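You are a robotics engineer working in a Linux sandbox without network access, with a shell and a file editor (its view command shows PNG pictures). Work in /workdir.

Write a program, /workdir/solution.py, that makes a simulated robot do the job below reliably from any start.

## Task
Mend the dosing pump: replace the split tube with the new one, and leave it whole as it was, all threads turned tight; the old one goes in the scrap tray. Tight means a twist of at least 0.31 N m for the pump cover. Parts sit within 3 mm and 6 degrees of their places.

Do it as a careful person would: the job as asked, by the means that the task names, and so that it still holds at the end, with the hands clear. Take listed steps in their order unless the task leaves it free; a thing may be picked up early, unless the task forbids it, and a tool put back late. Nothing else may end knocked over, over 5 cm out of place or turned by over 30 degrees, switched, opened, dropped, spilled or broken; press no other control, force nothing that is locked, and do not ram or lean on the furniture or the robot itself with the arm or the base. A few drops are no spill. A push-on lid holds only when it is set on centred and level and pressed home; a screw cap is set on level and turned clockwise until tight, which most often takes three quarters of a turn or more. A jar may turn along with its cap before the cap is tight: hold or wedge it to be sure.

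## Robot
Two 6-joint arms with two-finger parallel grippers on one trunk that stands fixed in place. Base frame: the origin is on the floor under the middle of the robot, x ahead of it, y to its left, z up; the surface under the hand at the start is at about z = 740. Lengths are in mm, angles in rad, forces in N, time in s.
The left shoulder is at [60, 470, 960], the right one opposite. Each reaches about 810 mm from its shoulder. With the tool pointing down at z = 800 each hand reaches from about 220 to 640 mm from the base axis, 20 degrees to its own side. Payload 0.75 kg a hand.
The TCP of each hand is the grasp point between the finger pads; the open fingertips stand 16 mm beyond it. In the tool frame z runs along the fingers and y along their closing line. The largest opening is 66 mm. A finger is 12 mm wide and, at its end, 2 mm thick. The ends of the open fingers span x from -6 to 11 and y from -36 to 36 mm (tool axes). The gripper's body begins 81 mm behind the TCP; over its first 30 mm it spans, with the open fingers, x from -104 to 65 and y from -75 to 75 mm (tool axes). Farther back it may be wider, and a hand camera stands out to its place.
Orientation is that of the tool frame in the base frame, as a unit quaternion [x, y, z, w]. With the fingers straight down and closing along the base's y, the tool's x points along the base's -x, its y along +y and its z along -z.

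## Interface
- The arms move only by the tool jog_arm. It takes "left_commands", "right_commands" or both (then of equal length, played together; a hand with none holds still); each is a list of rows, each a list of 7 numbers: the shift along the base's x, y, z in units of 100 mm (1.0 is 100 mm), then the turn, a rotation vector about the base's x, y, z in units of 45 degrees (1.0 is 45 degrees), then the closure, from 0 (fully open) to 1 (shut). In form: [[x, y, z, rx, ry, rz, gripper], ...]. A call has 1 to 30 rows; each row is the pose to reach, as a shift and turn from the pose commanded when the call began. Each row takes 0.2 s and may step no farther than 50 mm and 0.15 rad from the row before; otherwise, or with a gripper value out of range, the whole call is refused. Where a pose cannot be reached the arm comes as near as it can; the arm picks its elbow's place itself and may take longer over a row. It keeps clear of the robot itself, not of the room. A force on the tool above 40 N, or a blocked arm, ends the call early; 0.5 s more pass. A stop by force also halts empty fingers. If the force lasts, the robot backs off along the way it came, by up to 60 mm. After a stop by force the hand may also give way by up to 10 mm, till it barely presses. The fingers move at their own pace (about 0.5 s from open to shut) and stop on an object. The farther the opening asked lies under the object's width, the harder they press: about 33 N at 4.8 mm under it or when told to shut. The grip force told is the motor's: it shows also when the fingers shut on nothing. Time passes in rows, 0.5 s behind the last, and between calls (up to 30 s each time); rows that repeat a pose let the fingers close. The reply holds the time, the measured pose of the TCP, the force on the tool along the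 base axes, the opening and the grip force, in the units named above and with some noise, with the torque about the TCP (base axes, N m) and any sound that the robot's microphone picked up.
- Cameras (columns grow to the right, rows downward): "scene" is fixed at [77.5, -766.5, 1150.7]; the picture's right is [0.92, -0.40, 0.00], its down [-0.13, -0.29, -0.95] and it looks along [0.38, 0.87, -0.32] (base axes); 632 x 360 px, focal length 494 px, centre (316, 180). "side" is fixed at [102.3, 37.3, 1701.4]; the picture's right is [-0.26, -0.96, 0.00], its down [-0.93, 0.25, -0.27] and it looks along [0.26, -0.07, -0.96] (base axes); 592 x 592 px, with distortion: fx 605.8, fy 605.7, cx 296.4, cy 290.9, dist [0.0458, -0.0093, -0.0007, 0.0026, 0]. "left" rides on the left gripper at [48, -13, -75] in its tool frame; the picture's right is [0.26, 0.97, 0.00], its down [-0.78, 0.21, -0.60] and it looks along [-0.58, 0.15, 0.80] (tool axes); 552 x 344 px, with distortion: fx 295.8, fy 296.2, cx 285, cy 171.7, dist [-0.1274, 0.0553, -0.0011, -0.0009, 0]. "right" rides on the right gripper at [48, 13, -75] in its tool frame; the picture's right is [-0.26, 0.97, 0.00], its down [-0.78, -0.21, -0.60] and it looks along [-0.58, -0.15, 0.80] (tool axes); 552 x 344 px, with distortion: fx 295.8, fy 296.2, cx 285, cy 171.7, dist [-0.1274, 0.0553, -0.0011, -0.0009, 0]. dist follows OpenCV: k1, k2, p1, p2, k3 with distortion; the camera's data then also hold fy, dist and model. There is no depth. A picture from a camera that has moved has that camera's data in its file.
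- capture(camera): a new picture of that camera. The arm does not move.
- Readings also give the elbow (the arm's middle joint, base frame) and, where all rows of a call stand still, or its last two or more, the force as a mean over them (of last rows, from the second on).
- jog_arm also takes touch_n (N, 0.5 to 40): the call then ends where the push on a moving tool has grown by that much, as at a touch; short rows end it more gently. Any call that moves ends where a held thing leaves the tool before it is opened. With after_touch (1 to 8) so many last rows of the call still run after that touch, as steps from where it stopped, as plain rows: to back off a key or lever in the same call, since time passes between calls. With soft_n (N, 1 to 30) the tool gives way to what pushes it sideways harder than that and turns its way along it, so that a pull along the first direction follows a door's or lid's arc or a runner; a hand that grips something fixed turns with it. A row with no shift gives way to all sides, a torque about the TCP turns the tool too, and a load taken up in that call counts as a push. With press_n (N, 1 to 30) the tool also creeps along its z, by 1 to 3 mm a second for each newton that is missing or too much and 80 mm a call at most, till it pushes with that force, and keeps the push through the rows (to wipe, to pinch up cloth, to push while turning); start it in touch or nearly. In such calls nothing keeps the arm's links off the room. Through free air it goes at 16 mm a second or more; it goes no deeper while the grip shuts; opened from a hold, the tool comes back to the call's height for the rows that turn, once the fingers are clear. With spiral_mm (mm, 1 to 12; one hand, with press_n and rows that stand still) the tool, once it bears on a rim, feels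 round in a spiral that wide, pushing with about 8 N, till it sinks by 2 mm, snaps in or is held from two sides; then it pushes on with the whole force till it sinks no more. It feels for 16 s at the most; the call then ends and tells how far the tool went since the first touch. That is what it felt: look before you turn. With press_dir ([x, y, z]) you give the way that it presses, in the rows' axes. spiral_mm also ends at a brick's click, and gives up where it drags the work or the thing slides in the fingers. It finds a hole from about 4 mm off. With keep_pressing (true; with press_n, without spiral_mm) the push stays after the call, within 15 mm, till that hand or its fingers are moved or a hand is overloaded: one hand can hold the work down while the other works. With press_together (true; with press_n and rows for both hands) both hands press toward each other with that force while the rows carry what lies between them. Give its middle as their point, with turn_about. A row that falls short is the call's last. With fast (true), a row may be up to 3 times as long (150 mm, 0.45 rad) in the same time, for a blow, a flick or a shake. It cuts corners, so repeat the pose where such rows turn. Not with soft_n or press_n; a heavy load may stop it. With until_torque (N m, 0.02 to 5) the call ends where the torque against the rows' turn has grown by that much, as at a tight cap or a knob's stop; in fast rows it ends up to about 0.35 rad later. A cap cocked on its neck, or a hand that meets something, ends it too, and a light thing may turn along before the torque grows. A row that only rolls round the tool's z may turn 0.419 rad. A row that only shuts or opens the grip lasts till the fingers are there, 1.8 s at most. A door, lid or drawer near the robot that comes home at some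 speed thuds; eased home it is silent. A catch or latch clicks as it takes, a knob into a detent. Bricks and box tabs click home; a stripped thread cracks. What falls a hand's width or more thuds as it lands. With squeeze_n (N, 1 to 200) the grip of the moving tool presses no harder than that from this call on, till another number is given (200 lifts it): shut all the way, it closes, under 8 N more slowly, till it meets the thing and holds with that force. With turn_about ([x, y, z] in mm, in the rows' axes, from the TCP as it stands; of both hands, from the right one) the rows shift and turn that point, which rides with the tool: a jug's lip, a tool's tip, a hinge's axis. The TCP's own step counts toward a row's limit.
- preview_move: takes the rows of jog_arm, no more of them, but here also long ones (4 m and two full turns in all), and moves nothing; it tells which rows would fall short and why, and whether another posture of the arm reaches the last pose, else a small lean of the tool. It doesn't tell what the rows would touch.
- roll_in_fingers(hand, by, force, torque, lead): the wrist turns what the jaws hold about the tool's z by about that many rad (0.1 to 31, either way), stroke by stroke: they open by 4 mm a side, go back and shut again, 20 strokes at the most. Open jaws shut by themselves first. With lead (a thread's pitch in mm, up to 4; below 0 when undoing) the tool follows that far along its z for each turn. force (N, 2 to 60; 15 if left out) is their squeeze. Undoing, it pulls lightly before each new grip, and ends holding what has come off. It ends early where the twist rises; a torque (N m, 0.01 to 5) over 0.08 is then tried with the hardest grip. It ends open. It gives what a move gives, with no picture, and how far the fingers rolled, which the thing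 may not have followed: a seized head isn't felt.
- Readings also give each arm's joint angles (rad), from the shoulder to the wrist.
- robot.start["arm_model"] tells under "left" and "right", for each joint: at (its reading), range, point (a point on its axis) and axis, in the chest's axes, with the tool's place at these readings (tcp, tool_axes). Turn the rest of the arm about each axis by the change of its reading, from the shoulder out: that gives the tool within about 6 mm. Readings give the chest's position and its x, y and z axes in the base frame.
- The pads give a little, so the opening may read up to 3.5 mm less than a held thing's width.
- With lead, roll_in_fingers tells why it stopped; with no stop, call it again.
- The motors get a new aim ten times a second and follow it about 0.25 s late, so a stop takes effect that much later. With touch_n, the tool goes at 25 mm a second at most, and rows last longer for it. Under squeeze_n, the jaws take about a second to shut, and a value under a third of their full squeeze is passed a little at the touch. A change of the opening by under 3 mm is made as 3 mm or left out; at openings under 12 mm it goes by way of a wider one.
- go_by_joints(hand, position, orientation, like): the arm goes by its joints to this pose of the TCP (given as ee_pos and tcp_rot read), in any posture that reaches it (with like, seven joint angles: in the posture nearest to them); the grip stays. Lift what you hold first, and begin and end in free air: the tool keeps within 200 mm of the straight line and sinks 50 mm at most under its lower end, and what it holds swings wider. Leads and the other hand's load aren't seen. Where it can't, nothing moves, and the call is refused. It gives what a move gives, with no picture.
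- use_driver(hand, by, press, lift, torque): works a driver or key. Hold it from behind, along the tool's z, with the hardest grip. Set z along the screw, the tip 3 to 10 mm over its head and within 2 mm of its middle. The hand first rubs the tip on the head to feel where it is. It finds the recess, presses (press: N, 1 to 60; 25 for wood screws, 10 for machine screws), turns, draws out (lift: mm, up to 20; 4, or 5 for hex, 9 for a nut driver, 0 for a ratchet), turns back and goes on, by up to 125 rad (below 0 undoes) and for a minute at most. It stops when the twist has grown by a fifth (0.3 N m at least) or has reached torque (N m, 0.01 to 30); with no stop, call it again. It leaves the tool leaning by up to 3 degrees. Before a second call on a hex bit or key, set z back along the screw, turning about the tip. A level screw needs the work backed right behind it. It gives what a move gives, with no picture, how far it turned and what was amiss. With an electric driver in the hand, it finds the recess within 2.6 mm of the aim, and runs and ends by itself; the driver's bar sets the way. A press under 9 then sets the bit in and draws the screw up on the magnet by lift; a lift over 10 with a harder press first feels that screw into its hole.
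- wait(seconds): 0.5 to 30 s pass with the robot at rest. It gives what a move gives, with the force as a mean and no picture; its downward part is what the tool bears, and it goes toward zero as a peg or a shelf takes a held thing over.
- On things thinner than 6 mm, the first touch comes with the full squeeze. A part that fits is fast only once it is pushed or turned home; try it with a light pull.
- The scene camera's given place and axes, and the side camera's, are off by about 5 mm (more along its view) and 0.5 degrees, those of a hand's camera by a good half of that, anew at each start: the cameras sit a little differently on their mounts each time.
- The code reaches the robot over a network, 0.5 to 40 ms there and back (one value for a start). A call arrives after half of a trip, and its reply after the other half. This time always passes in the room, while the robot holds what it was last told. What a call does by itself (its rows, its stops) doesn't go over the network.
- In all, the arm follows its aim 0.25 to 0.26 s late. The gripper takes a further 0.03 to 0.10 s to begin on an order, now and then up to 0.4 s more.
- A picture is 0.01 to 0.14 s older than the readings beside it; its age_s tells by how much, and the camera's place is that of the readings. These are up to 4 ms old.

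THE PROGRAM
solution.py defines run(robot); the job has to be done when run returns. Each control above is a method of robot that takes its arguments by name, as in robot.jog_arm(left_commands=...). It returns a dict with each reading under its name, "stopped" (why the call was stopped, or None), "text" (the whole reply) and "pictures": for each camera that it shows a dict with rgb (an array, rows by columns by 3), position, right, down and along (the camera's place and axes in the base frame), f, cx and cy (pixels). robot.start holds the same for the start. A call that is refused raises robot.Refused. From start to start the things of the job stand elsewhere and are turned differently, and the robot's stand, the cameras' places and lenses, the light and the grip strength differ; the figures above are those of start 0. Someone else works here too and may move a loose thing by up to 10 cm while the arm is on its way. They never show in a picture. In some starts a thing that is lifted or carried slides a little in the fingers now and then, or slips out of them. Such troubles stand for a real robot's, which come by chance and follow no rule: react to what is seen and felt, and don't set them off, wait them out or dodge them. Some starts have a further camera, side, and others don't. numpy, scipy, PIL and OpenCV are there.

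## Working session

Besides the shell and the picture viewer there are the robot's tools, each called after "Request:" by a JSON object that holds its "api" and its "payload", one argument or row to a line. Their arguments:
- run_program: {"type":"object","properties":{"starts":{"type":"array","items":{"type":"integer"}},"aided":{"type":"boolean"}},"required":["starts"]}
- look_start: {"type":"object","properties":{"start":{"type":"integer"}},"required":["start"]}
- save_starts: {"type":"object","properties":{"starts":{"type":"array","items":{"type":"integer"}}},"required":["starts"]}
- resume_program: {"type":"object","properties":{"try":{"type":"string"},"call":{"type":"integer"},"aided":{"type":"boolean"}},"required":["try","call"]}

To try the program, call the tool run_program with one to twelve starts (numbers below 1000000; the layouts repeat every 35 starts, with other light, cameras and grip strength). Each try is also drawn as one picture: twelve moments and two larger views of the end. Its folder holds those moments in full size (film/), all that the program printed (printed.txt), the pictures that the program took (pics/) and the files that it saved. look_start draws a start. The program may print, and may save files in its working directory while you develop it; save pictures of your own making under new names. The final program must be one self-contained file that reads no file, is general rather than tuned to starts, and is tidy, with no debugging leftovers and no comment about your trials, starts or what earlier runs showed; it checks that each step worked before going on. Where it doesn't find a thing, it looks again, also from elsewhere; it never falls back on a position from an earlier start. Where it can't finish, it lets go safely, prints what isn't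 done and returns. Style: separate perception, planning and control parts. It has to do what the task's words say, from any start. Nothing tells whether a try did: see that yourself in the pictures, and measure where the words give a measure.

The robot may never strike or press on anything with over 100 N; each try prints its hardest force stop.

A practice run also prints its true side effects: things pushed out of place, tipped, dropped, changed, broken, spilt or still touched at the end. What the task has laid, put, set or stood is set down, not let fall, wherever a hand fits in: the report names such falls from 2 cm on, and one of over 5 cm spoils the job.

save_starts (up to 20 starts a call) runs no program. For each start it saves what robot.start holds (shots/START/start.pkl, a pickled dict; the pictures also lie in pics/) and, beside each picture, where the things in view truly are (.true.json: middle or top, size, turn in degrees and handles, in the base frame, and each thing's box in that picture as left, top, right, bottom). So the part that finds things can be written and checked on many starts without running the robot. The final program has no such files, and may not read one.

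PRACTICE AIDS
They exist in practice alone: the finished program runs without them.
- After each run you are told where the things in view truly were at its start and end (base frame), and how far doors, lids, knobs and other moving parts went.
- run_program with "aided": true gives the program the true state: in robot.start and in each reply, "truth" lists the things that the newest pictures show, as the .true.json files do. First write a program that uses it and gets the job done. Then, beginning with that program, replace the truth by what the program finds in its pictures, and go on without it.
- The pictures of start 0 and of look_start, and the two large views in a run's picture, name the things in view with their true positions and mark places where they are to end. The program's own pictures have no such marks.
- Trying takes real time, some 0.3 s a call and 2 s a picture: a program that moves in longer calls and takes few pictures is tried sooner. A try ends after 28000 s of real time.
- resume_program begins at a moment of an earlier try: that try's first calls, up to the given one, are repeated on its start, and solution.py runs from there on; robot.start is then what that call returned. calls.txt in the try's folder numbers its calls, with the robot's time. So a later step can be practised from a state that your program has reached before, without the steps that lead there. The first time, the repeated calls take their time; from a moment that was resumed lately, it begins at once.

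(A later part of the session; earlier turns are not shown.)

```bash
cd /workdir; ls; cat build.sh; wc -l src/*.py; cat src/0_geometry.py src/1_models.py
```

```text
__pycache__
ba.py
ba2.py
ba3.py
ba4.py
build.sh
ctl.py
dev.py
exp
fing.py
fr.py
fr2.py
kin.py
lay.py
models.py
mont.py
mounts.pkl
pf.pkl
pf.py
pics
pp.sh
prog.py
reach.py
rect.py
runs
shots
solution.py
src
start0
summ.py
t1.py
tools.py
tri.py
tri2.py
v
views.pkl
views2.pkl
vis.py
vis_old.py
zoom.py
#!/bin/bash
# ./build.sh final | dev | truth
cd /workdir; cat src/[0-9]_*.py > prog.py
case $1 in
 final) cp prog.py solution.py;;
 dev) ( cat prog.py; echo "TRUTH_FIND=False"; cat dev.py $2 ) > solution.py;;
 truth) ( cat prog.py; echo "TRUTH_FIND=True"; cat dev.py $2 ) > solution.py;;
esac
python3 -m py_compile solution.py && python3 -c "import solution"
  171 src/0_geometry.py
   88 src/1_models.py
  251 src/2_perception.py
  162 src/3_planning.py
  172 src/4_control.py
  350 src/5_job.py
 1194 total
"""Mend the dosing pump: replace its split tube with the new one.

The cover is unscrewed and set aside with the rotor, the split tube goes into
the scrap tray, and new tube, rotor and cover go back into the pump.

The parts are found in the hand cameras' pictures by their colours and outlines.
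The arms are soft, so every close move is corrected by a new picture.

Lengths are in mm and angles in rad; a pose is a 4 x 4 matrix in the base frame.
"""
from collections import namedtuple
from itertools import product

import cv2
import numpy as np
from scipy.spatial import ConvexHull
from scipy.spatial.transform import Rotation


class Setback(Exception):
    """A step did not work out."""


# =============================================================================
# Geometry
# =============================================================================

TOOL_DOWN = np.diag([-1.0, 1.0, -1.0])


def pose(position=(0, 0, 0), rotation=None):
    m = np.eye(4)
    m[:3, 3] = position
    if rotation is not None:
        m[:3, :3] = rotation
    return m


def turn(vector):
    return Rotation.from_rotvec(vector).as_matrix()


def rotvec(m):
    return Rotation.from_matrix(m[:3, :3]).as_rotvec()


def upright(position, yaw=0.0):
    return pose(position, turn((0, 0, yaw)))


def lifted(height, yaw=0.0):
    return upright((0, 0, height), yaw)


def moved(m, shift):
    return pose(m[:3, 3] + shift, m[:3, :3])


def pivoted(m, vector, centre):
    """The pose m turned by a rotation vector about a point."""
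    rotation = turn(vector)
    return pose(centre - rotation @ centre, rotation) @ m


def inverse(m):
    return pose(-m[:3, :3].T @ m[:3, 3], m[:3, :3].T)


def apply(m, points):
    return np.asarray(points) @ m[:3, :3].T + m[:3, 3]


def length(v):
    return np.linalg.norm(v, axis=-1)


def unit(v):
    return np.asarray(v, float) / length(v)[..., None]


def wrap(angle):
    return (angle + np.pi) % (2 * np.pi) - np.pi


def lean_and_yaw(m):
    """Splits a rotation into a turn about the vertical and a lean that follows it."""
    axis = np.cross((0, 0, 1), m[:3, 2])
    lean = axis / max(length(axis), 1e-9) * np.arctan2(length(axis), m[2, 2])
    level = turn(-lean) @ m[:3, :3]
    return lean, np.arctan2(level[1, 0], level[0, 0])


def tilt_of(m):
    return length(lean_and_yaw(m)[0])


def yaw_of(m):
    return lean_and_yaw(m)[1]


def aim(position, yaw=0.0, lean=(0, 0, 0)):
    """A pose of the tool with the fingers pointing down."""
    return pose(position, turn(lean) @ turn((0, 0, yaw)) @ TOOL_DOWN)


def box(x, y, z, rounding=0.0):
    signs = np.array(list(product((-1, 1), repeat=3)))
    bevel = unit(list(product((0, 1), repeat=3))[1:]) - 1
    corners = np.array(list(product(x, y, z)), float)
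    return np.unique((corners[:, None] + rounding * signs[:, None] * bevel).reshape(-1, 3), axis=0)


def prism(radius, z, sides, centre=(0, 0)):
    angles = (np.arange(sides) + 0.5) * 2 * np.pi / sides
    return np.array([(centre[0] + radius * np.cos(a), centre[1] + radius * np.sin(a), h)
                     for h in z for a in angles])


def hose(path, radius):
    """The straight pieces of a round hose along a level path."""
    steps = unit(np.diff(path, axis=0))
    side = unit(np.cross(np.vstack([steps[:1], steps[:-1] + steps[1:], steps[-1:]]), (0, 0, 1)))
    angles = np.linspace(0, 2 * np.pi, 12, endpoint=False)[:, None]
    rings = [point + radius * (np.cos(angles) * s + np.sin(angles) * (0, 0, 1))
             for point, s in zip(path, side)]
    return [np.vstack(pair) for pair in zip(rings, rings[1:])]


def curved_wall(radii, z, degrees, pieces):
    angles = np.radians(np.linspace(*degrees, pieces + 1))
    return [np.array([(r * np.cos(a), r * np.sin(a), h) for a in pair for r in radii for h in z])
            for pair in zip(angles, angles[1:])]


class Shape:
    """A body made of convex solids, each given as (material, corner points)."""

    def __init__(self, solids):
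        self.materials = np.array([material for material, _ in solids])
        self.points = np.vstack([points for _, points in solids])
        self.centres = np.array([points.mean(0) for _, points in solids])
        self.radii = [length(points - points.mean(0)).max() for _, points in solids]
        self.faces, edges = [], []
        for index, (_, points) in enumerate(solids):
            hull = ConvexHull(points)
            self.faces.append(np.unique(hull.equations.round(5), axis=0))
            normal = hull.equations[:, :3]
            for face, corner in product(range(len(normal)), range(3)):
                other = hull.neighbors[face, corner]
                if other > face and normal[face] @ normal[other] < 0.99999:
                    ends = points[np.delete(hull.simplices[face], corner)]
                    edges.append((ends, normal[[face, other]], index))
        self.edge_ends, self.edge_normals, self.edge_solid = map(np.array, zip(*edges))

    def cast(self, origin, rays):
        """How far along each ray the body is met, and in which material."""
        depth, material = np.full(len(rays), np.inf), np.zeros(len(rays), int)
        squares = (rays * rays).sum(1)
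        for faces, centre, radius, stuff in zip(self.faces, self.centres - origin, self.radii, self.materials):
            near = np.flatnonzero((rays @ centre) ** 2 >= (centre @ centre - radius ** 2) * squares)
            if len(near):
                slope = rays[near] @ faces[:, :3].T
                reach = -(faces[:, :3] @ origin + faces[:, 3]) / np.where(np.abs(slope) < 1e-12, 1e-12, slope)
                enter = np.where(slope < 0, reach, 0).max(1)
                hit = (enter < np.where(slope >= 0, reach, np.inf).min(1)) & (enter < depth[near])
                depth[near[hit]], material[near[hit]] = enter[hit], stuff
        return depth, material

    def clearance(self, points):
        """About how near the nearest of the points comes to the body."""
        return min((points @ faces[:, :3].T + faces[:, 3]).max(1).min() for faces in self.faces)


# =============================================================================
# The parts and the hand
# =============================================================================
# The pump's frame lies on top of its body, in the middle of the ring; the tube's
# block points along -y. A part that sits in its place has this same frame.

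TABLE_Z, TRAY_Z, PUMP_Z = 740.0, 745.0, 807.0
PITCH = 4.0
THREAD_START = 4.0      # height of the cover when it lies loose on its thread
FULL_OPENING = 66.0

WHITE, GREY, BLACK, FINGER, BROWN, CREAM, YELLOW, BLUE, STEEL, RED = range(10)
COLOURS = np.array([(0.9, 0.9, 0.9), (0.5, 0.52, 0.57), (0.15, 0.15, 0.16), (0.08, 0.08, 0.08),
                    (0.5, 0.32, 0.17), (0.9, 0.86, 0.68), (0.75, 0.62, 0.15), (0.08, 0.22, 0.6),
                    (0.65, 0.68, 0.7), (0.8, 0.15, 0.13)])


class Part:
    """A thing of the job.

    foot: height of its underside in its own frame.
    handle: where the fingers take it; they close along its y.
    width, opening: its thickness there, and how far the fingers open for it.
    """

    def __init__(self, name, solids, foot=0.0, handle=(0, 0, 0), width=0.0, opening=FULL_OPENING):
        self.name, self.shape, self.foot = name, Shape(solids), foot
        self.handle, self.width, self.opening = np.array(handle, float), width, opening
        self.middle = (self.shape.points.min(0) + self.shape.points.max(0)) / 2


def pump_solids():
    ring = curved_wall((37, 43.1), (0, 25.7), (-40.5, 220.5), 20)
    divider = box((-9.7, 9.7), (-42, -36.4), (0, 25.7))
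    guides = [box(x, (-82, -60.5), (0, 8)) for x in ((31.5, 35.8), (-35.8, -31.5))]
    return ([(GREY, box((-65, 65), (-87.5, 57.5), (-60, 0), 4.3)),
             (STEEL, box((-3.4, 3.4), (-3.4, 3.4), (18.5, 19)))]
            + [(BLACK, solid) for solid in ring + [divider] + guides])


def tube_solids(material):
    loop = [(29.7 * np.cos(a), 29.7 * np.sin(a)) for a in np.radians(np.linspace(-38.1, 218.1, 19))]
    path = np.array([(x, y, 5.4) for x, y in [(21, -64.5), (21, -26)] + loop + [(-21, -26), (-21, -64.5)]])
    block = box((-30, 30), (-79, -64.5), (0, 32.2), 2)
    return [(material, solid) for solid in [block] + hose(path, 5)]


def rotor_solids():
    pins = [(STEEL, prism(2.5, (18, 18.3), 12, (x, 0))) for x in (-18, 18)]
    return [(YELLOW, prism(31.8, (14.5, 18), 40)), (YELLOW, prism(10.8, (18, 36), 8))] + pins


def scrap_tray_solids():
    sides = [box(x, (-105, 105), (0, 30)) for x in ((-57.5, -54.5), (54.5, 57.5))]
    ends = [box((-57.5, 57.5), y, (0, 30)) for y in ((-105, -102), (102, 105))]
    return [(RED, solid) for solid in [box((-57.5, 57.5), (-105, 105), (0, 4))] + sides + ends]


PUMP = Part("pump", pump_solids(), foot=TRAY_Z - PUMP_Z)
SCRAP_TRAY = Part("scrap tray", scrap_tray_solids())
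OLD_TUBE = Part("split tube", tube_solids(BROWN), handle=(0, -71.75, 26), width=14, opening=34)
NEW_TUBE = Part("new tube", tube_solids(CREAM), handle=(0, -71.75, 26), width=14, opening=34)
ROTOR = Part("rotor", rotor_solids(), handle=(0, 0, 37), width=20, opening=38)
# The cover is clear, so only its blue wing is modelled.
COVER = Part("cover", [(BLUE, box((-30, 30), (-5.8, 5.8), (43.5, 66), 2.4))],
             foot=19, handle=(0, 0, 64), width=11, opening=40)

# One finger in the tool's frame, measured from its pad.
BLADE = np.array([(-0.85, 0.06, 16.1), (9.1, 0.06, 16.1), (-0.85, 1.92, 16.1), (9.1, 1.92, 16.1),
                  (-21.05, 5.63, -40), (20.25, 13.6, -40), (-21.05, 25, -40), (20.25, 26.45, -40)])
KNUCKLE = np.array([(x, y, z) for y in (9, 25) for x, z in
                    ((14, -30), (21, -37), (28, -45), (30, -52), (27, -60), (20, -72), (-10, -72), (-10, -36))]
                   + [(-25, 6, -42), (-25, 8, -72), (8, 5.5, -40)])
BLADES = {side: Shape([(FINGER, BLADE * (1, side, 1))]) for side in (1, -1)}
KNUCKLES = {side: Shape([(FINGER, KNUCKLE * (1, side, 1))]) for side in (1, -1)}
GRIPPER_BODY = np.array(list(product(np.linspace(-104, 65, 12), np.linspace(-75, 75, 11), (-81, -111))))


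def placed_fingers(shapes, tool, opening):
    return [(shape, tool @ pose((0, side * opening / 2, 0))) for side, shape in shapes.items()]


def hand_points(opening):
    """Points on the fingers and on the gripper's body, in the tool's frame."""
    finger = np.vstack([np.linspace(BLADE[:4], BLADE[4:], 6).reshape(-1, 3), KNUCKLE]) + (0, opening / 2, 0)
    return np.vstack([finger, finger * (1, -1, 1), GRIPPER_BODY])
```

```bash
cd /workdir; cat src/2_perception.py
```

```text
# =============================================================================
# Perception
# =============================================================================

# Brightness, yellow against blue, red against green.
OPPONENT = np.array([(1 / 3, 1 / 3, 1 / 3), (0.5, 0.5, -1), (1, -1, 0)])
SHADES = COLOURS @ OPPONENT.T
TINTS = SHADES[:, 1:] / (SHADES[:, :1] + 0.15)

# How an outline is fitted: how far edges are sought in each round (px), and
# how far the pose is expected to be off (x, y, z and the turns about them).
Search = namedtuple("Search", "reaches spread")
WIDE = Search((30, 20, 14, 9, 6, 4, 3), (30, 30, 30, 0.15, 0.15, 0.15))
NEAR = Search((8, 5, 3, 2.5), (3, 3, 3, 0.006, 0.006, 0.03))
LEVEL = Search(WIDE.reaches, (30, 30, 10, 0.005, 0.005, 0.15))
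HELD = Search((14, 10, 7, 4, 3, 2.5), (3, 0.5, 3, 0.01, 0.1, 0.02))
HELD_FAST = Search(HELD.reaches, (3, 0.5, 3, 0.005, 0.005, 0.02))

Outline = namedtuple("Outline", "points normals inner outer")
Fit = namedtuple("Fit", "pose edges share")


class Picture:
    """A picture freed of its colour cast, with its camera and the fingers in it."""

    def __init__(self, data, camera=None, fingers=()):
        self.camera, self.fingers = camera, list(fingers)
        self.focal = np.array([data["f"], data.get("fy", data["f"])])
        self.centre = np.array([data["cx"], data["cy"]])
        self.distortion = np.array(data.get("dist", np.zeros(5)), float)
        rgb = np.asarray(data["rgb"], np.float32)
        self.size = np.array(rgb.shape[1::-1])
        smooth = cv2.GaussianBlur(rgb, (0, 0), 1.2)[::2, ::2].reshape(-1, 3)
        low, high = smooth.min(1), smooth.max(1)
        greys = smooth[(low > 45) & (high < 248) & (low > 0.68 * high)]
        cast = np.ones(3)
        if len(greys) > 100:
            greys = greys[greys.mean(1) >= np.median(greys.mean(1))]
            cast = np.median(greys / greys.mean(1, keepdims=True), axis=0)
        white = np.percentile(smooth.mean(1), 93) + 1
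        self.shades = (rgb / cast / white @ OPPONENT.T).astype(np.float32)

    def pixels(self, xy):
        """Where points of the plane at depth 1 appear."""
        x, y = xy[..., 0], xy[..., 1]
        k1, k2, p1, p2, k3 = self.distortion
        r2 = np.minimum(x * x + y * y, 2.5)
        radial = 1 + r2 * (k1 + r2 * (k2 + r2 * k3))
        bent = np.stack([x * radial + 2 * p1 * x * y + p2 * (r2 + 2 * x * x),
                         y * radial + 2 * p2 * x * y + p1 * (r2 + 2 * y * y)], -1)
        return bent * self.focal + self.centre

    def contains(self, xy):
        pixels = self.pixels(xy)
        return ((pixels > 4) & (pixels < self.size - 5)).all(-1)

    def sample(self, image, xy):
        pixels = self.pixels(xy).astype(np.float32)
        return cv2.remap(image, pixels[..., 0], pixels[..., 1], cv2.INTER_LINEAR,
                         borderMode=cv2.BORDER_REPLICATE)


def flat(points):
    """Points in the camera's frame, projected on the plane at depth 1."""
    return points[..., :2] / np.maximum(points[..., 2:], 1e-3)


def render(bodies, xy):
    """Depth and material seen along rays; bodies are (shape, pose in the camera's frame)."""
    rays = np.c_[xy, np.ones(len(xy))]
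    depth, material = np.full(len(rays), np.inf), np.full(len(rays), WHITE)
    for shape, m in bodies:
        back = inverse(m)
        reach, stuff = shape.cast(back[:3, 3], rays @ back[:3, :3].T)
        nearer = reach < depth
        depth[nearer], material[nearer] = reach[nearer], stuff[nearer]
    return depth, material


def silhouette(picture, shape, m):
    """Points every few pixels round each solid of a shape, with outward normals and materials."""
    facing = np.einsum("efk,ek->ef", shape.edge_normals, inverse(m)[:3, 3] - shape.edge_ends[:, 0]) > 0
    ends = apply(m, shape.edge_ends)
    rim = (facing[:, 0] != facing[:, 1]) & (ends[..., 2] > 8).all(1)
    a, b, solid = ends[rim, 0], ends[rim, 1], shape.edge_solid[rim]
    along = flat(b) - flat(a)
    size = length(along) * picture.focal[0] + 1e-9
    marks = np.arange(1.5, size.sum(), 3.0)
    edge = np.searchsorted(np.cumsum(size), marks)
    t = 1 - (np.cumsum(size)[edge] - marks) / size[edge]
    a, b, solid = a[edge], b[edge], solid[edge]
    t = t * a[:, 2] / (t * a[:, 2] + (1 - t) * b[:, 2])
    points = a + t[:, None] * (b - a)
    normals = unit(along[edge, ::-1] * (1, -1))
    normals *= np.sign(((flat(points) - flat(apply(m, shape.centres[solid]))) * normals).sum(1))[:, None]
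    shown = picture.contains(flat(points))
    return points[shown], normals[shown], shape.materials[solid[shown]]


def visible_outline(picture, bodies, others):
    """The part of the bodies' outline that is in view and has another material beside it."""
    points, normals, inner = map(np.concatenate, zip(*(silhouette(picture, *body) for body in bodies)))
    beside = np.vstack([flat(points) + normals * step / picture.focal[0] for step in (-3, -0.3, 1, 3)])
    depth, material = (values.reshape(4, -1) for values in render(bodies + others, beside))
    keep = (material[1] == inner) & (depth[1] > points[:, 2] - 6)
    keep &= (material[2] != inner) & (depth[2] > points[:, 2] - 4) & (material[3] == material[2])
    keep &= (inner == FINGER) | ((material[0] != FINGER) & (material[2] != FINGER))
    return Outline(points[keep], normals[keep], inner[keep], material[2, keep])


def find_edges(picture, outline, reach):
    """How far outside each point of an outline the picture has a fitting edge (px), and how clearly."""
    steps = np.arange(-reach - 1.5, reach + 1.6, 0.5)
    across = flat(outline.points)[:, None] + steps[:, None] * outline.normals[:, None] / picture.focal[0]
    along = outline.normals[:, None, ::-1] * (1, -1) / picture.focal[0]
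    profile = sum(picture.sample(picture.shades, across + k * along) for k in (-1, 0, 1)) / 3
    change = (profile[:, :-4] + profile[:, 1:-3] - profile[:, 3:-1] - profile[:, 4:]) / 2
    level = (profile[:, :-4, 0] + profile[:, 4:, 0]) / 2 + 0.15
    tint = TINTS[outline.inner] - TINTS[outline.outer]
    contrast = length(tint)[:, None]
    colour = np.einsum("ijk,ik->ij", change[..., 1:], tint / np.maximum(contrast, 0.18) ** 2)
    light = change[..., 0] * np.sign(SHADES[outline.inner, :1] - SHADES[outline.outer, :1])
    strength = (colour + np.maximum(light, -0.6 * light) * np.where(contrast > 0.13, 0.5, 1)) / level
    steps = steps[3:-3]
    before, here, after = strength[:, :-2], strength[:, 1:-1], strength[:, 2:]
    peaks = np.where((here >= before) & (here > after), here, 0)
    best = np.arange(len(peaks)), (peaks * np.exp(-0.5 * (steps / (0.9 * reach)) ** 2)).argmax(1)
    bend = np.minimum(before[best] - 2 * here[best] + after[best], -1e-6)
    offsets = steps[best[1]] + 0.25 * np.clip((before[best] - after[best]) / bend, -2, 2)
    return offsets, np.clip((peaks[best] - 0.04) / 0.2, 0, 1)


def fit_outline(picture, group, guess, others, search, frame=None):
    """Moves a group of (shape, offset) from a guessed pose till its outline lies on the picture's edges.

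    All poses are in the camera's frame; the search's spread counts along and about the given frame.
    """
    frame = guess if frame is None else frame
    prior = np.diag(1 / np.square(search.spread))
    shift, m = np.zeros(6), guess
    for reach in search.reaches:
        outline = visible_outline(picture, [(shape, m @ offset) for shape, offset in group], others)
        if len(outline.points) < 15:
            return Fit(m, 0, 0.0)
        offsets, clarity = find_edges(picture, outline, reach)
        slope = np.c_[outline.normals, -(outline.normals * flat(outline.points)).sum(1)]
        slope *= picture.focal[0] / outline.points[:, 2:]
        lever = np.cross(outline.points - apply(frame, shift[:3]), slope)
        jacobian = np.c_[slope @ frame[:3, :3], lever @ frame[:3, :3]]
        step = np.zeros(6)
        for scale in np.geomspace(reach, max(0.6, reach / 5), 8):
            weights = clarity / (1 + ((offsets - jacobian @ step) / scale) ** 2) ** 2 / 4
            step = np.linalg.solve(jacobian.T * weights @ jacobian + prior,
                                   jacobian.T * weights @ offsets - prior @ shift)
        shift += step
        m = frame @ pose(shift[:3], turn(shift[3:])) @ inverse(frame) @ guess
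    matched = (np.abs(offsets - jacobian @ step) < 1.2) & (clarity > 0.2)
    return Fit(m, len(matched), matched.mean())


def calibrate_mount(data, nominal, opening):
    """The hand camera's pose in the tool's frame, from how it sees the fingers."""
    picture, tool = Picture(data), inverse(nominal)
    blades = placed_fingers(BLADES, np.eye(4), opening)
    for reaches in ((30, 24, 18, 12), (8, 5, 3, 3)):
        search = Search(reaches, (4, 4, 4, 0.006, 0.006, 0.006))
        fit = fit_outline(picture, blades, tool, placed_fingers(KNUCKLES, tool, opening), search)
        tool = fit.pose
    return inverse(tool) if fit.share > 0.4 else nominal


def turned_to_pins(picture, rotor, others):
    """The rotor's pose turned about its axis so that its two pins lie on the pale spots of the disc."""
    angles = np.radians(np.arange(-90, 270, 3))
    circle = apply(rotor, np.c_[18 * np.cos(angles), 18 * np.sin(angles), np.full(len(angles), 18.3)])
    shown = picture.contains(flat(circle))
    shown &= render([(ROTOR.shape, rotor)] + others, flat(circle))[0] > circle[:, 2] - 2
    shades = picture.sample(picture.shades, flat(circle)[None])[0]
    yellow = np.where(shown, shades[:, 1] / (shades[:, 0] + 0.15), 0)
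    pale = np.where(shown, np.minimum(np.roll(yellow, 5), np.roll(yellow, -5)) - yellow, 0).clip(0)
    score = (pale + np.roll(pale, 1) + np.roll(pale, -1)).reshape(2, -1).sum(0)
    return rotor @ lifted(0, angles[score.argmax()]) if score.max() > 0.25 else rotor


class Scene:
    """Where the parts were last seen. The mounted ones sit in the pump and move with it."""

    def __init__(self):
        self.poses = {}
        self.mounted = [OLD_TUBE, ROTOR, COVER]

    def group(self, part):
        """The parts that move with a part, with their poses in its frame."""
        members = [part] + (self.mounted if part is PUMP else [])
        return {member: inverse(self.poses[part]) @ self.poses[member] if part in self.poses else np.eye(4)
                for member in members}

    def put(self, part, m):
        self.poses.update({member: m @ offset for member, offset in self.group(part).items()})

    def unmount(self, *parts):
        self.mounted = [part for part in self.mounted if part not in parts]

    def in_pump(self, part):
        return inverse(self.poses[PUMP]) @ self.poses[part]

    def top(self, without):
        return max(apply(m, part.shape.points)[:, 2].max() for part, m in self.poses.items() if part is not without)

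    def fit(self, picture, part, guess, search, frame=None):
        view, group = inverse(picture.camera), self.group(part)
        others = picture.fingers + [(other.shape, view @ m) for other, m in self.poses.items() if other not in group]
        if part is PUMP and COVER in group:
            others.append((COVER.shape, view @ guess @ group.pop(COVER)))
        bodies = [(member.shape, offset) for member, offset in group.items()]
        fit = fit_outline(picture, bodies, view @ guess, others, search, None if frame is None else view @ frame)
        if part is ROTOR:
            fit = fit_outline(picture, bodies, turned_to_pins(picture, fit.pose, others), others, NEAR)
        return fit._replace(pose=picture.camera @ fit.pose)

    def accept(self, part, *fits):
        """Takes the first fit, or a later one that is clearly better; tells whether it shows the part."""
        fit = fits[np.argmax([fit.share - 0.08 * rank for rank, fit in enumerate(fits)])]
        seen = fit.edges >= 30 and fit.share > 0.45
        if seen:
            self.put(part, fit.pose)
        return seen

    def refine(self, picture, part):
        """Measures a part that was just seen from about the same place."""
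        return self.accept(part, self.fit(picture, part, self.poses[part], NEAR))

    def track(self, picture, part):
        """Measures a part that lies near where it was last seen."""
        guess = self.poses[part]
        fits = [self.fit(picture, part, guess, WIDE)]
        if part is not PUMP:
            level = pivoted(guess, -lean_and_yaw(guess)[0], apply(guess, part.middle))
            fits.insert(0, self.fit(picture, part, level, LEVEL))
        return self.accept(part, *fits)

    def track_held(self, picture, part, tool):
        """Measures a part in the fingers. The narrow wing shows only large tilts of the cover."""
        searches = (HELD_FAST, HELD) if part is COVER else (HELD,)
        return self.accept(part, *(self.fit(picture, part, self.poses[part], search, tool) for search in searches))

    def find(self, picture, part):
        """Seeks a part in the whole picture; tells whether it is there."""
        return False
```

```bash
cd /workdir; cat src/3_planning.py src/4_control.py
```

```text
# =============================================================================
# Planning
# =============================================================================

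WRIST = 199.7           # from the TCP back to the middle of the wrist
SPAN_LIMIT = 600.0      # from the shoulder to the wrist, with the elbow still bent
ROLL_LIMIT = 2.95


def wrist_of(tool):
    return tool[:3, 3] - WRIST * tool[:3, 2]


class Kinematics:
    """The joints of one arm."""

    def __init__(self, start, side):
        model = start["arm_model"][side]
        self.used = [index for index, axis in enumerate(model["axis"]) if np.any(axis)]
        self.zero, self.ranges = np.array(model["at"])[self.used], np.array(model["range"])[self.used]
        self.points = np.array(model["point"])[self.used] + start["chest position"]
        self.axes = unit(np.array(model["axis"])[self.used])
        self.tool = pose(np.add(model["tcp"], start["chest position"]),
                         Rotation.from_matrix(np.transpose(model["tool_axes"])).as_matrix())
        self.shoulder = self.points[1]

    def chain(self, joints):
        """The tool's pose, and each joint's axis with a point on it."""
        m, axes, points = np.eye(4), [], []
        for point, axis, rotation in zip(self.points, self.axes, turn(self.axes * (joints - self.zero)[:, None])):
            axes.append(m[:3, :3] @ axis)
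            points.append(apply(m, point))
            m = m @ pose(point - rotation @ point, rotation)
        return m @ self.tool, np.array(axes), np.array(points)

    def forward(self, joints):
        return self.chain(joints)[0]

    def refine(self, goal, joints):
        """The joint angles for a pose near that of the given ones."""
        for _ in range(40):
            tool, axes, points = self.chain(joints)
            error = np.r_[goal[:3, 3] - tool[:3, 3], WRIST * rotvec(goal @ inverse(tool))]
            jacobian = np.c_[np.cross(axes, tool[:3, 3] - points), WRIST * axes].T
            step = np.linalg.solve(jacobian.T @ jacobian + 2 * np.eye(6), jacobian.T @ error)
            joints = joints + step / max(1, np.abs(step).max() / 0.3)
            joints[2] = max(joints[2], 0.24)
            if np.abs(step).max() < 5e-5:
                break
        return joints

    def solve(self, goal, joints):
        for waypoint in self.path(self.forward(joints), goal, 200, 0.8):
            joints = self.refine(waypoint, joints)
        return joints

    def sag(self, joints):
        """How far the arm's weight bends each joint away from its command."""
        tool, _, points = self.chain(joints)
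        outward = unit((wrist_of(tool) - self.shoulder) * (1, 1, 0))
        to_tool, to_wrist = (tool[:3, 3] - points) @ outward, (wrist_of(tool) - points) @ outward
        return -1e-3 * ((0, 0.03, 0.018, 0, 0, 0) * to_wrist + (0, 0.01, 0.01, 0, 0.03, 0) * to_tool
                        + (0, 0, 0, 0, 2, 0))

    def lean_and_yaw(self, tool):
        """The tool's lean, and its yaw counted so that no path leads through the roll joint's stop."""
        lean, yaw = lean_and_yaw(tool @ pose(rotation=TOOL_DOWN))
        x, y, _ = wrist_of(tool) - self.shoulder
        heading = np.arctan2(y, x)
        return lean, heading + wrap(yaw - heading)

    def path(self, start, goal, step=30, angle=0.12):
        """Poses that lead the wrist along a straight line."""
        (lean, yaw), (last_lean, last_yaw) = self.lean_and_yaw(start), self.lean_and_yaw(goal)
        way, tipping = wrist_of(goal) - wrist_of(start), length(last_lean - lean)
        count = int(max((length(way) + WRIST * tipping) / step, (tipping + abs(last_yaw - yaw)) / angle)) + 1
        poses = []
        for t in np.linspace(0, 1, count + 1)[1:]:
            tool = aim((0, 0, 0), yaw + t * (last_yaw - yaw), lean + t * (last_lean - lean))
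            poses.append(moved(tool, wrist_of(start) + t * way - wrist_of(tool)))
        return poses

    def span(self, tool):
        return length(wrist_of(tool) - self.shoulder)

    def within_reach(self, tool):
        """The pose, leaning outward by as little as lets the arm reach it."""
        axis = unit(np.cross(tool[:3, 3] - self.shoulder, (0, 0, 1)))
        for _ in range(200):
            if self.span(tool) <= SPAN_LIMIT:
                break
            tool = pivoted(tool, 0.004 * axis, tool[:3, 3])
        return tool

    def allows(self, tool):
        joints = self.solve(tool, self.zero)
        margin = np.minimum(joints - self.ranges[:, 0], self.ranges[:, 1] - joints)
        return margin.min() > 0.2 and length(self.forward(joints)[:3, 3] - tool[:3, 3]) < 1


def hand_is_clear(scene, part, tool):
    """Whether the opened hand keeps off the table and off everything but the part."""
    points = apply(tool, hand_points(part.opening))
    return points[:, 2].min() > TABLE_Z and all(
        other.shape.clearance(apply(inverse(m), points)) > 1.5
        for other, m in scene.poses.items() if other is not part and other not in scene.mounted)


def plan_hold(arms, scene, part, target):
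    """The arm, and the tool's pose in the part's frame, that take a part from where it is to a target.

    The tool may lean about its closing line to gain reach, best with the camera on the upper side.
    """
    options = []
    for arm, flip, lean in product(arms, (0, np.pi), np.radians(np.arange(-15, 50, 5))):
        hold = aim(part.handle, flip) @ pose(rotation=turn((0, lean, 0)))
        tools = [scene.poses[part] @ hold, target @ hold]
        span = max(arm.kinematics.span(moved(tool, (0, 0, 30))) for tool in tools)
        if span < SPAN_LIMIT:
            cost = (lean / (0.4 if lean > 0 else 0.2)) ** 2 + (max(span - 560, 0) / 35) ** 2 + span / 1000
            options.append((cost, arm, hold, tools))
    for _, arm, hold, tools in sorted(options, key=lambda option: option[0]):
        if all(arm.kinematics.allows(tool) and hand_is_clear(scene, part, tool) for tool in tools):
            return arm, hold
    raise Setback(f"no hand can move the {part.name}")


def plan_way_in(part, hold):
    """The poses in the pump's frame that lead a part into its place; it is lined up at the first.

    The tube's block has little room between its guides. It goes in with one end low, slides
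    against the guide on that side, and only then comes level.
    """
    if part is ROTOR:
        return [lifted(23), lifted(12), lifted(-4)]
    if part is COVER:
        return [lifted(10), lifted(0)]
    high = np.sign(hold[0, 0])
    tipped = pivoted(lifted(0, 0.03 * high), (0, -0.12 * high, 0), part.handle * (1, 1, 0))
    return [moved(tipped, (0, 0, 14)), moved(tipped, (0, 0, 5.5)), moved(tipped, (-6 * high, 0, 5.5)),
            pose((-4 * high, 0, -1)), lifted(-2)]


def plan_wing_grip(arm, cover, direction):
    """The tool's pose on the cover's wing that leaves the wrist the longest turn (1: to undo)."""
    tools = [arm.kinematics.within_reach(cover @ aim(COVER.handle, flip)) for flip in (0, np.pi)]
    rolls = [arm.kinematics.solve(tool, arm.kinematics.zero)[5] for tool in tools]
    return tools[np.argmax([direction * roll if abs(roll) < ROLL_LIMIT else -np.inf for roll in rolls])]


def plan_views(arms, near):
    """Arms and tool poses that look down on the table, those with the best view of a point first."""
    spots = [np.array(spot) for spot in product((230, 330, 430), range(-480, 481, 120))]
    spots.sort(key=lambda spot: length((spot + (90, 0) - near[:2]) * (1.5, 1)))
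    views = []
    for x, y in spots:
        arm = min(arms, key=lambda arm: arm.kinematics.span(aim((x, y, 1000))))
        if 250 < arm.kinematics.span(aim((x, y, 1000))) - 60:
            views.append((arm, arm.kinematics.within_reach(aim((x, y, 1000)))))
    return views


# =============================================================================
# Control
# =============================================================================

# How far a joint's command can lead the joint before its friction gives way.
PLAY = np.array([3.5, 12.5, 7.5, 1.5, 1.5, 5.0]) / 1000
ROWS_PER_CALL = 26


class Link:
    """The robot and its latest readings."""

    def __init__(self, robot):
        self.robot, self.readings = robot, dict(robot.start)

    def call(self, name, **arguments):
        try:
            reply = getattr(self.robot, name)(**arguments)
        except self.robot.Refused as refusal:
            raise Setback(f"the robot refused a call ({refusal})") from refusal
        self.readings.update(reply)
        return reply


class Arm:
    """One arm with its gripper and camera.

    The joints sag and stick, so moves are planned on the joints' commands with both allowed for.
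    """

    def __init__(self, link, side):
        self.link, self.side = link, side
        self.kinematics = Kinematics(link.readings, side)
        self.reading_errors = np.zeros(6)
        self.closure = 0.0
        self.load = self.load_pose = None
        self.assume_command(np.zeros(6))
        data = link.readings["pictures"][side]
        axes = Rotation.from_matrix(np.transpose([data["right"], data["down"], data["along"]]))
        nominal = inverse(self.pose) @ pose(data["position"], axes.as_matrix())
        self.mount = calibrate_mount(data, nominal, self.opening)

    # ---- readings

    def reading(self, name):
        return self.link.readings[f"{self.side}_{name}"]

    @property
    def joints(self):
        return np.array(self.reading("joint angles"))[self.kinematics.used]

    @property
    def opening(self):
        return self.reading("width")

    @property
    def pose(self):
        read = pose(self.reading("ee_pos"), Rotation.from_quat(self.reading("tcp_rot")).as_matrix())
        forward = self.kinematics.forward
        return forward(self.joints + self.reading_errors) @ inverse(forward(self.joints)) @ read

    def look(self):
        data = self.link.call("capture", camera=self.side)["pictures"][self.side]
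        tool = inverse(self.mount)
        fingers = placed_fingers(BLADES, tool, self.opening) + placed_fingers(KNUCKLES, tool, self.opening)
        return Picture(data, self.pose @ self.mount, fingers)

    def level(self, seen, height):
        """Corrects the joints' readings by a thing that stands level at a known height.

        Returns what that does to the poses seen from here.
        """
        before = self.pose
        _, axes, points = self.kinematics.chain(self.joints + self.reading_errors)
        jacobian = np.c_[axes[:, :2], np.cross(axes, seen[:3, 3] - points)[:, 2]].T
        error = np.r_[-lean_and_yaw(seen)[0][:2], height - seen[2, 3]] + jacobian @ self.reading_errors
        gain = np.square((0, 0.01, 0.01, 0.03, 0.03, 0))[:, None] * jacobian.T
        noise = np.diag(np.square((0.002, 0.002, 1.5)))
        self.reading_errors = gain @ np.linalg.solve(jacobian @ gain + noise, error)
        return self.pose @ inverse(before)

    # ---- commands

    def assume_command(self, slack):
        """Reckons the commanded pose from the readings and from how far the command leads each joint."""
        self.slack = slack
        self.command = self.kinematics.forward(self.joints + self.kinematics.sag(self.joints) + slack)

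    def commanded_joints(self):
        return self.kinematics.refine(self.command, self.joints)

    def strain(self):
        return self.commanded_joints() - self.joints - self.kinematics.sag(self.joints)

    def send(self, commands, rest=1, **options):
        """Plays commanded poses, the last one some rows longer; returns why it stopped early, if it did."""
        commands = commands + commands[-1:] * rest
        for first in range(0, len(commands), ROWS_PER_CALL):
            batch, strain = commands[first:first + ROWS_PER_CALL], self.strain()
            rows = [np.r_[(m[:3, 3] - self.command[:3, 3]) / 100, rotvec(m @ inverse(self.command)) / (np.pi / 4),
                          self.closure].tolist() for m in batch]
            stopped = self.link.call("jog_arm", **{f"{self.side}_commands": rows}, **options)["stopped"]
            if stopped:
                self.assume_command(np.zeros(6))
            else:
                self.command = batch[-1]
                self.slack = np.clip(self.slack + self.strain() - strain, -PLAY, PLAY)
            if self.load and self.opening < self.load.width / 2:
                name, self.load = self.load.name, None
                raise Setback(f"the {name} slipped out of the fingers")
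            if stopped:
                return stopped
        return None

    def go(self, goal, **options):
        """One move to a pose, which ends within a few millimetres of it."""
        kinematics, joints = self.kinematics, self.joints
        actual = joints + self.reading_errors
        change = kinematics.solve(goal @ inverse(self.pose) @ kinematics.forward(actual), actual) - actual
        taut = self.commanded_joints() + np.where(np.abs(change) > 0.0009, np.sign(change) * PLAY - self.slack, 0)
        start = kinematics.forward(taut)
        end = kinematics.forward(taut + change + kinematics.sag(joints + change) - kinematics.sag(joints))
        return self.send([start] + kinematics.path(start, end), **options)

    def travel(self, goal):
        """A move through free air."""
        stopped = self.go(self.kinematics.within_reach(goal))
        self.assume_command(self.slack)
        if stopped:
            raise Setback(f"the {self.side} arm was {stopped}")

    def rise(self, height):
        self.travel(moved(self.pose, (0, 0, height)))

    def settle(self, goal, tolerance, tries=5):
        """Repeats the move till the readings agree with the goal."""
        goal = self.kinematics.within_reach(goal)
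        for _ in range(tries):
            shift, angle = goal[:3, 3] - self.pose[:3, 3], rotvec(goal @ inverse(self.pose))
            if max(length(shift[:2]), abs(shift[2]) / 2, 80 * length(angle)) < tolerance:
                return
            if self.go(goal):
                raise Setback(f"the {self.side} hand met something")

    def lower(self, depth):
        """Goes straight down till it touches; tells whether it did."""
        steps = np.linspace(0, depth, int(depth / 5) + 2)[1:]
        return bool(self.send([moved(self.command, (0, 0, -step)) for step in steps], touch_n=5))

    def roll(self, angle, pitch=0.0, step=0.14, **options):
        """Turns the tool about its own axis, counter-clockwise from above, along a thread of that pitch."""
        angles = np.linspace(0, angle, int(abs(angle) / step) + 2)[1:]
        return self.send([self.command @ lifted(-pitch * a / (2 * np.pi), -a) for a in angles], **options)

    def open(self, width=FULL_OPENING):
        self.load = None
        if abs(self.opening - width) > 2:
            self.closure = 1 - width / FULL_OPENING
            self.send([self.command], rest=3)

    def close_on(self, part, part_pose):
        """Shuts the fingers; tells whether they hold the part."""
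        self.closure = 1.0
        self.send([self.command], rest=4)
        if abs(self.opening - part.width) < 3:
            self.load, self.load_pose = part, inverse(self.pose) @ part_pose
        return self.load is part

    def tool_for(self, load_target):
        return load_target @ inverse(self.load_pose)
```

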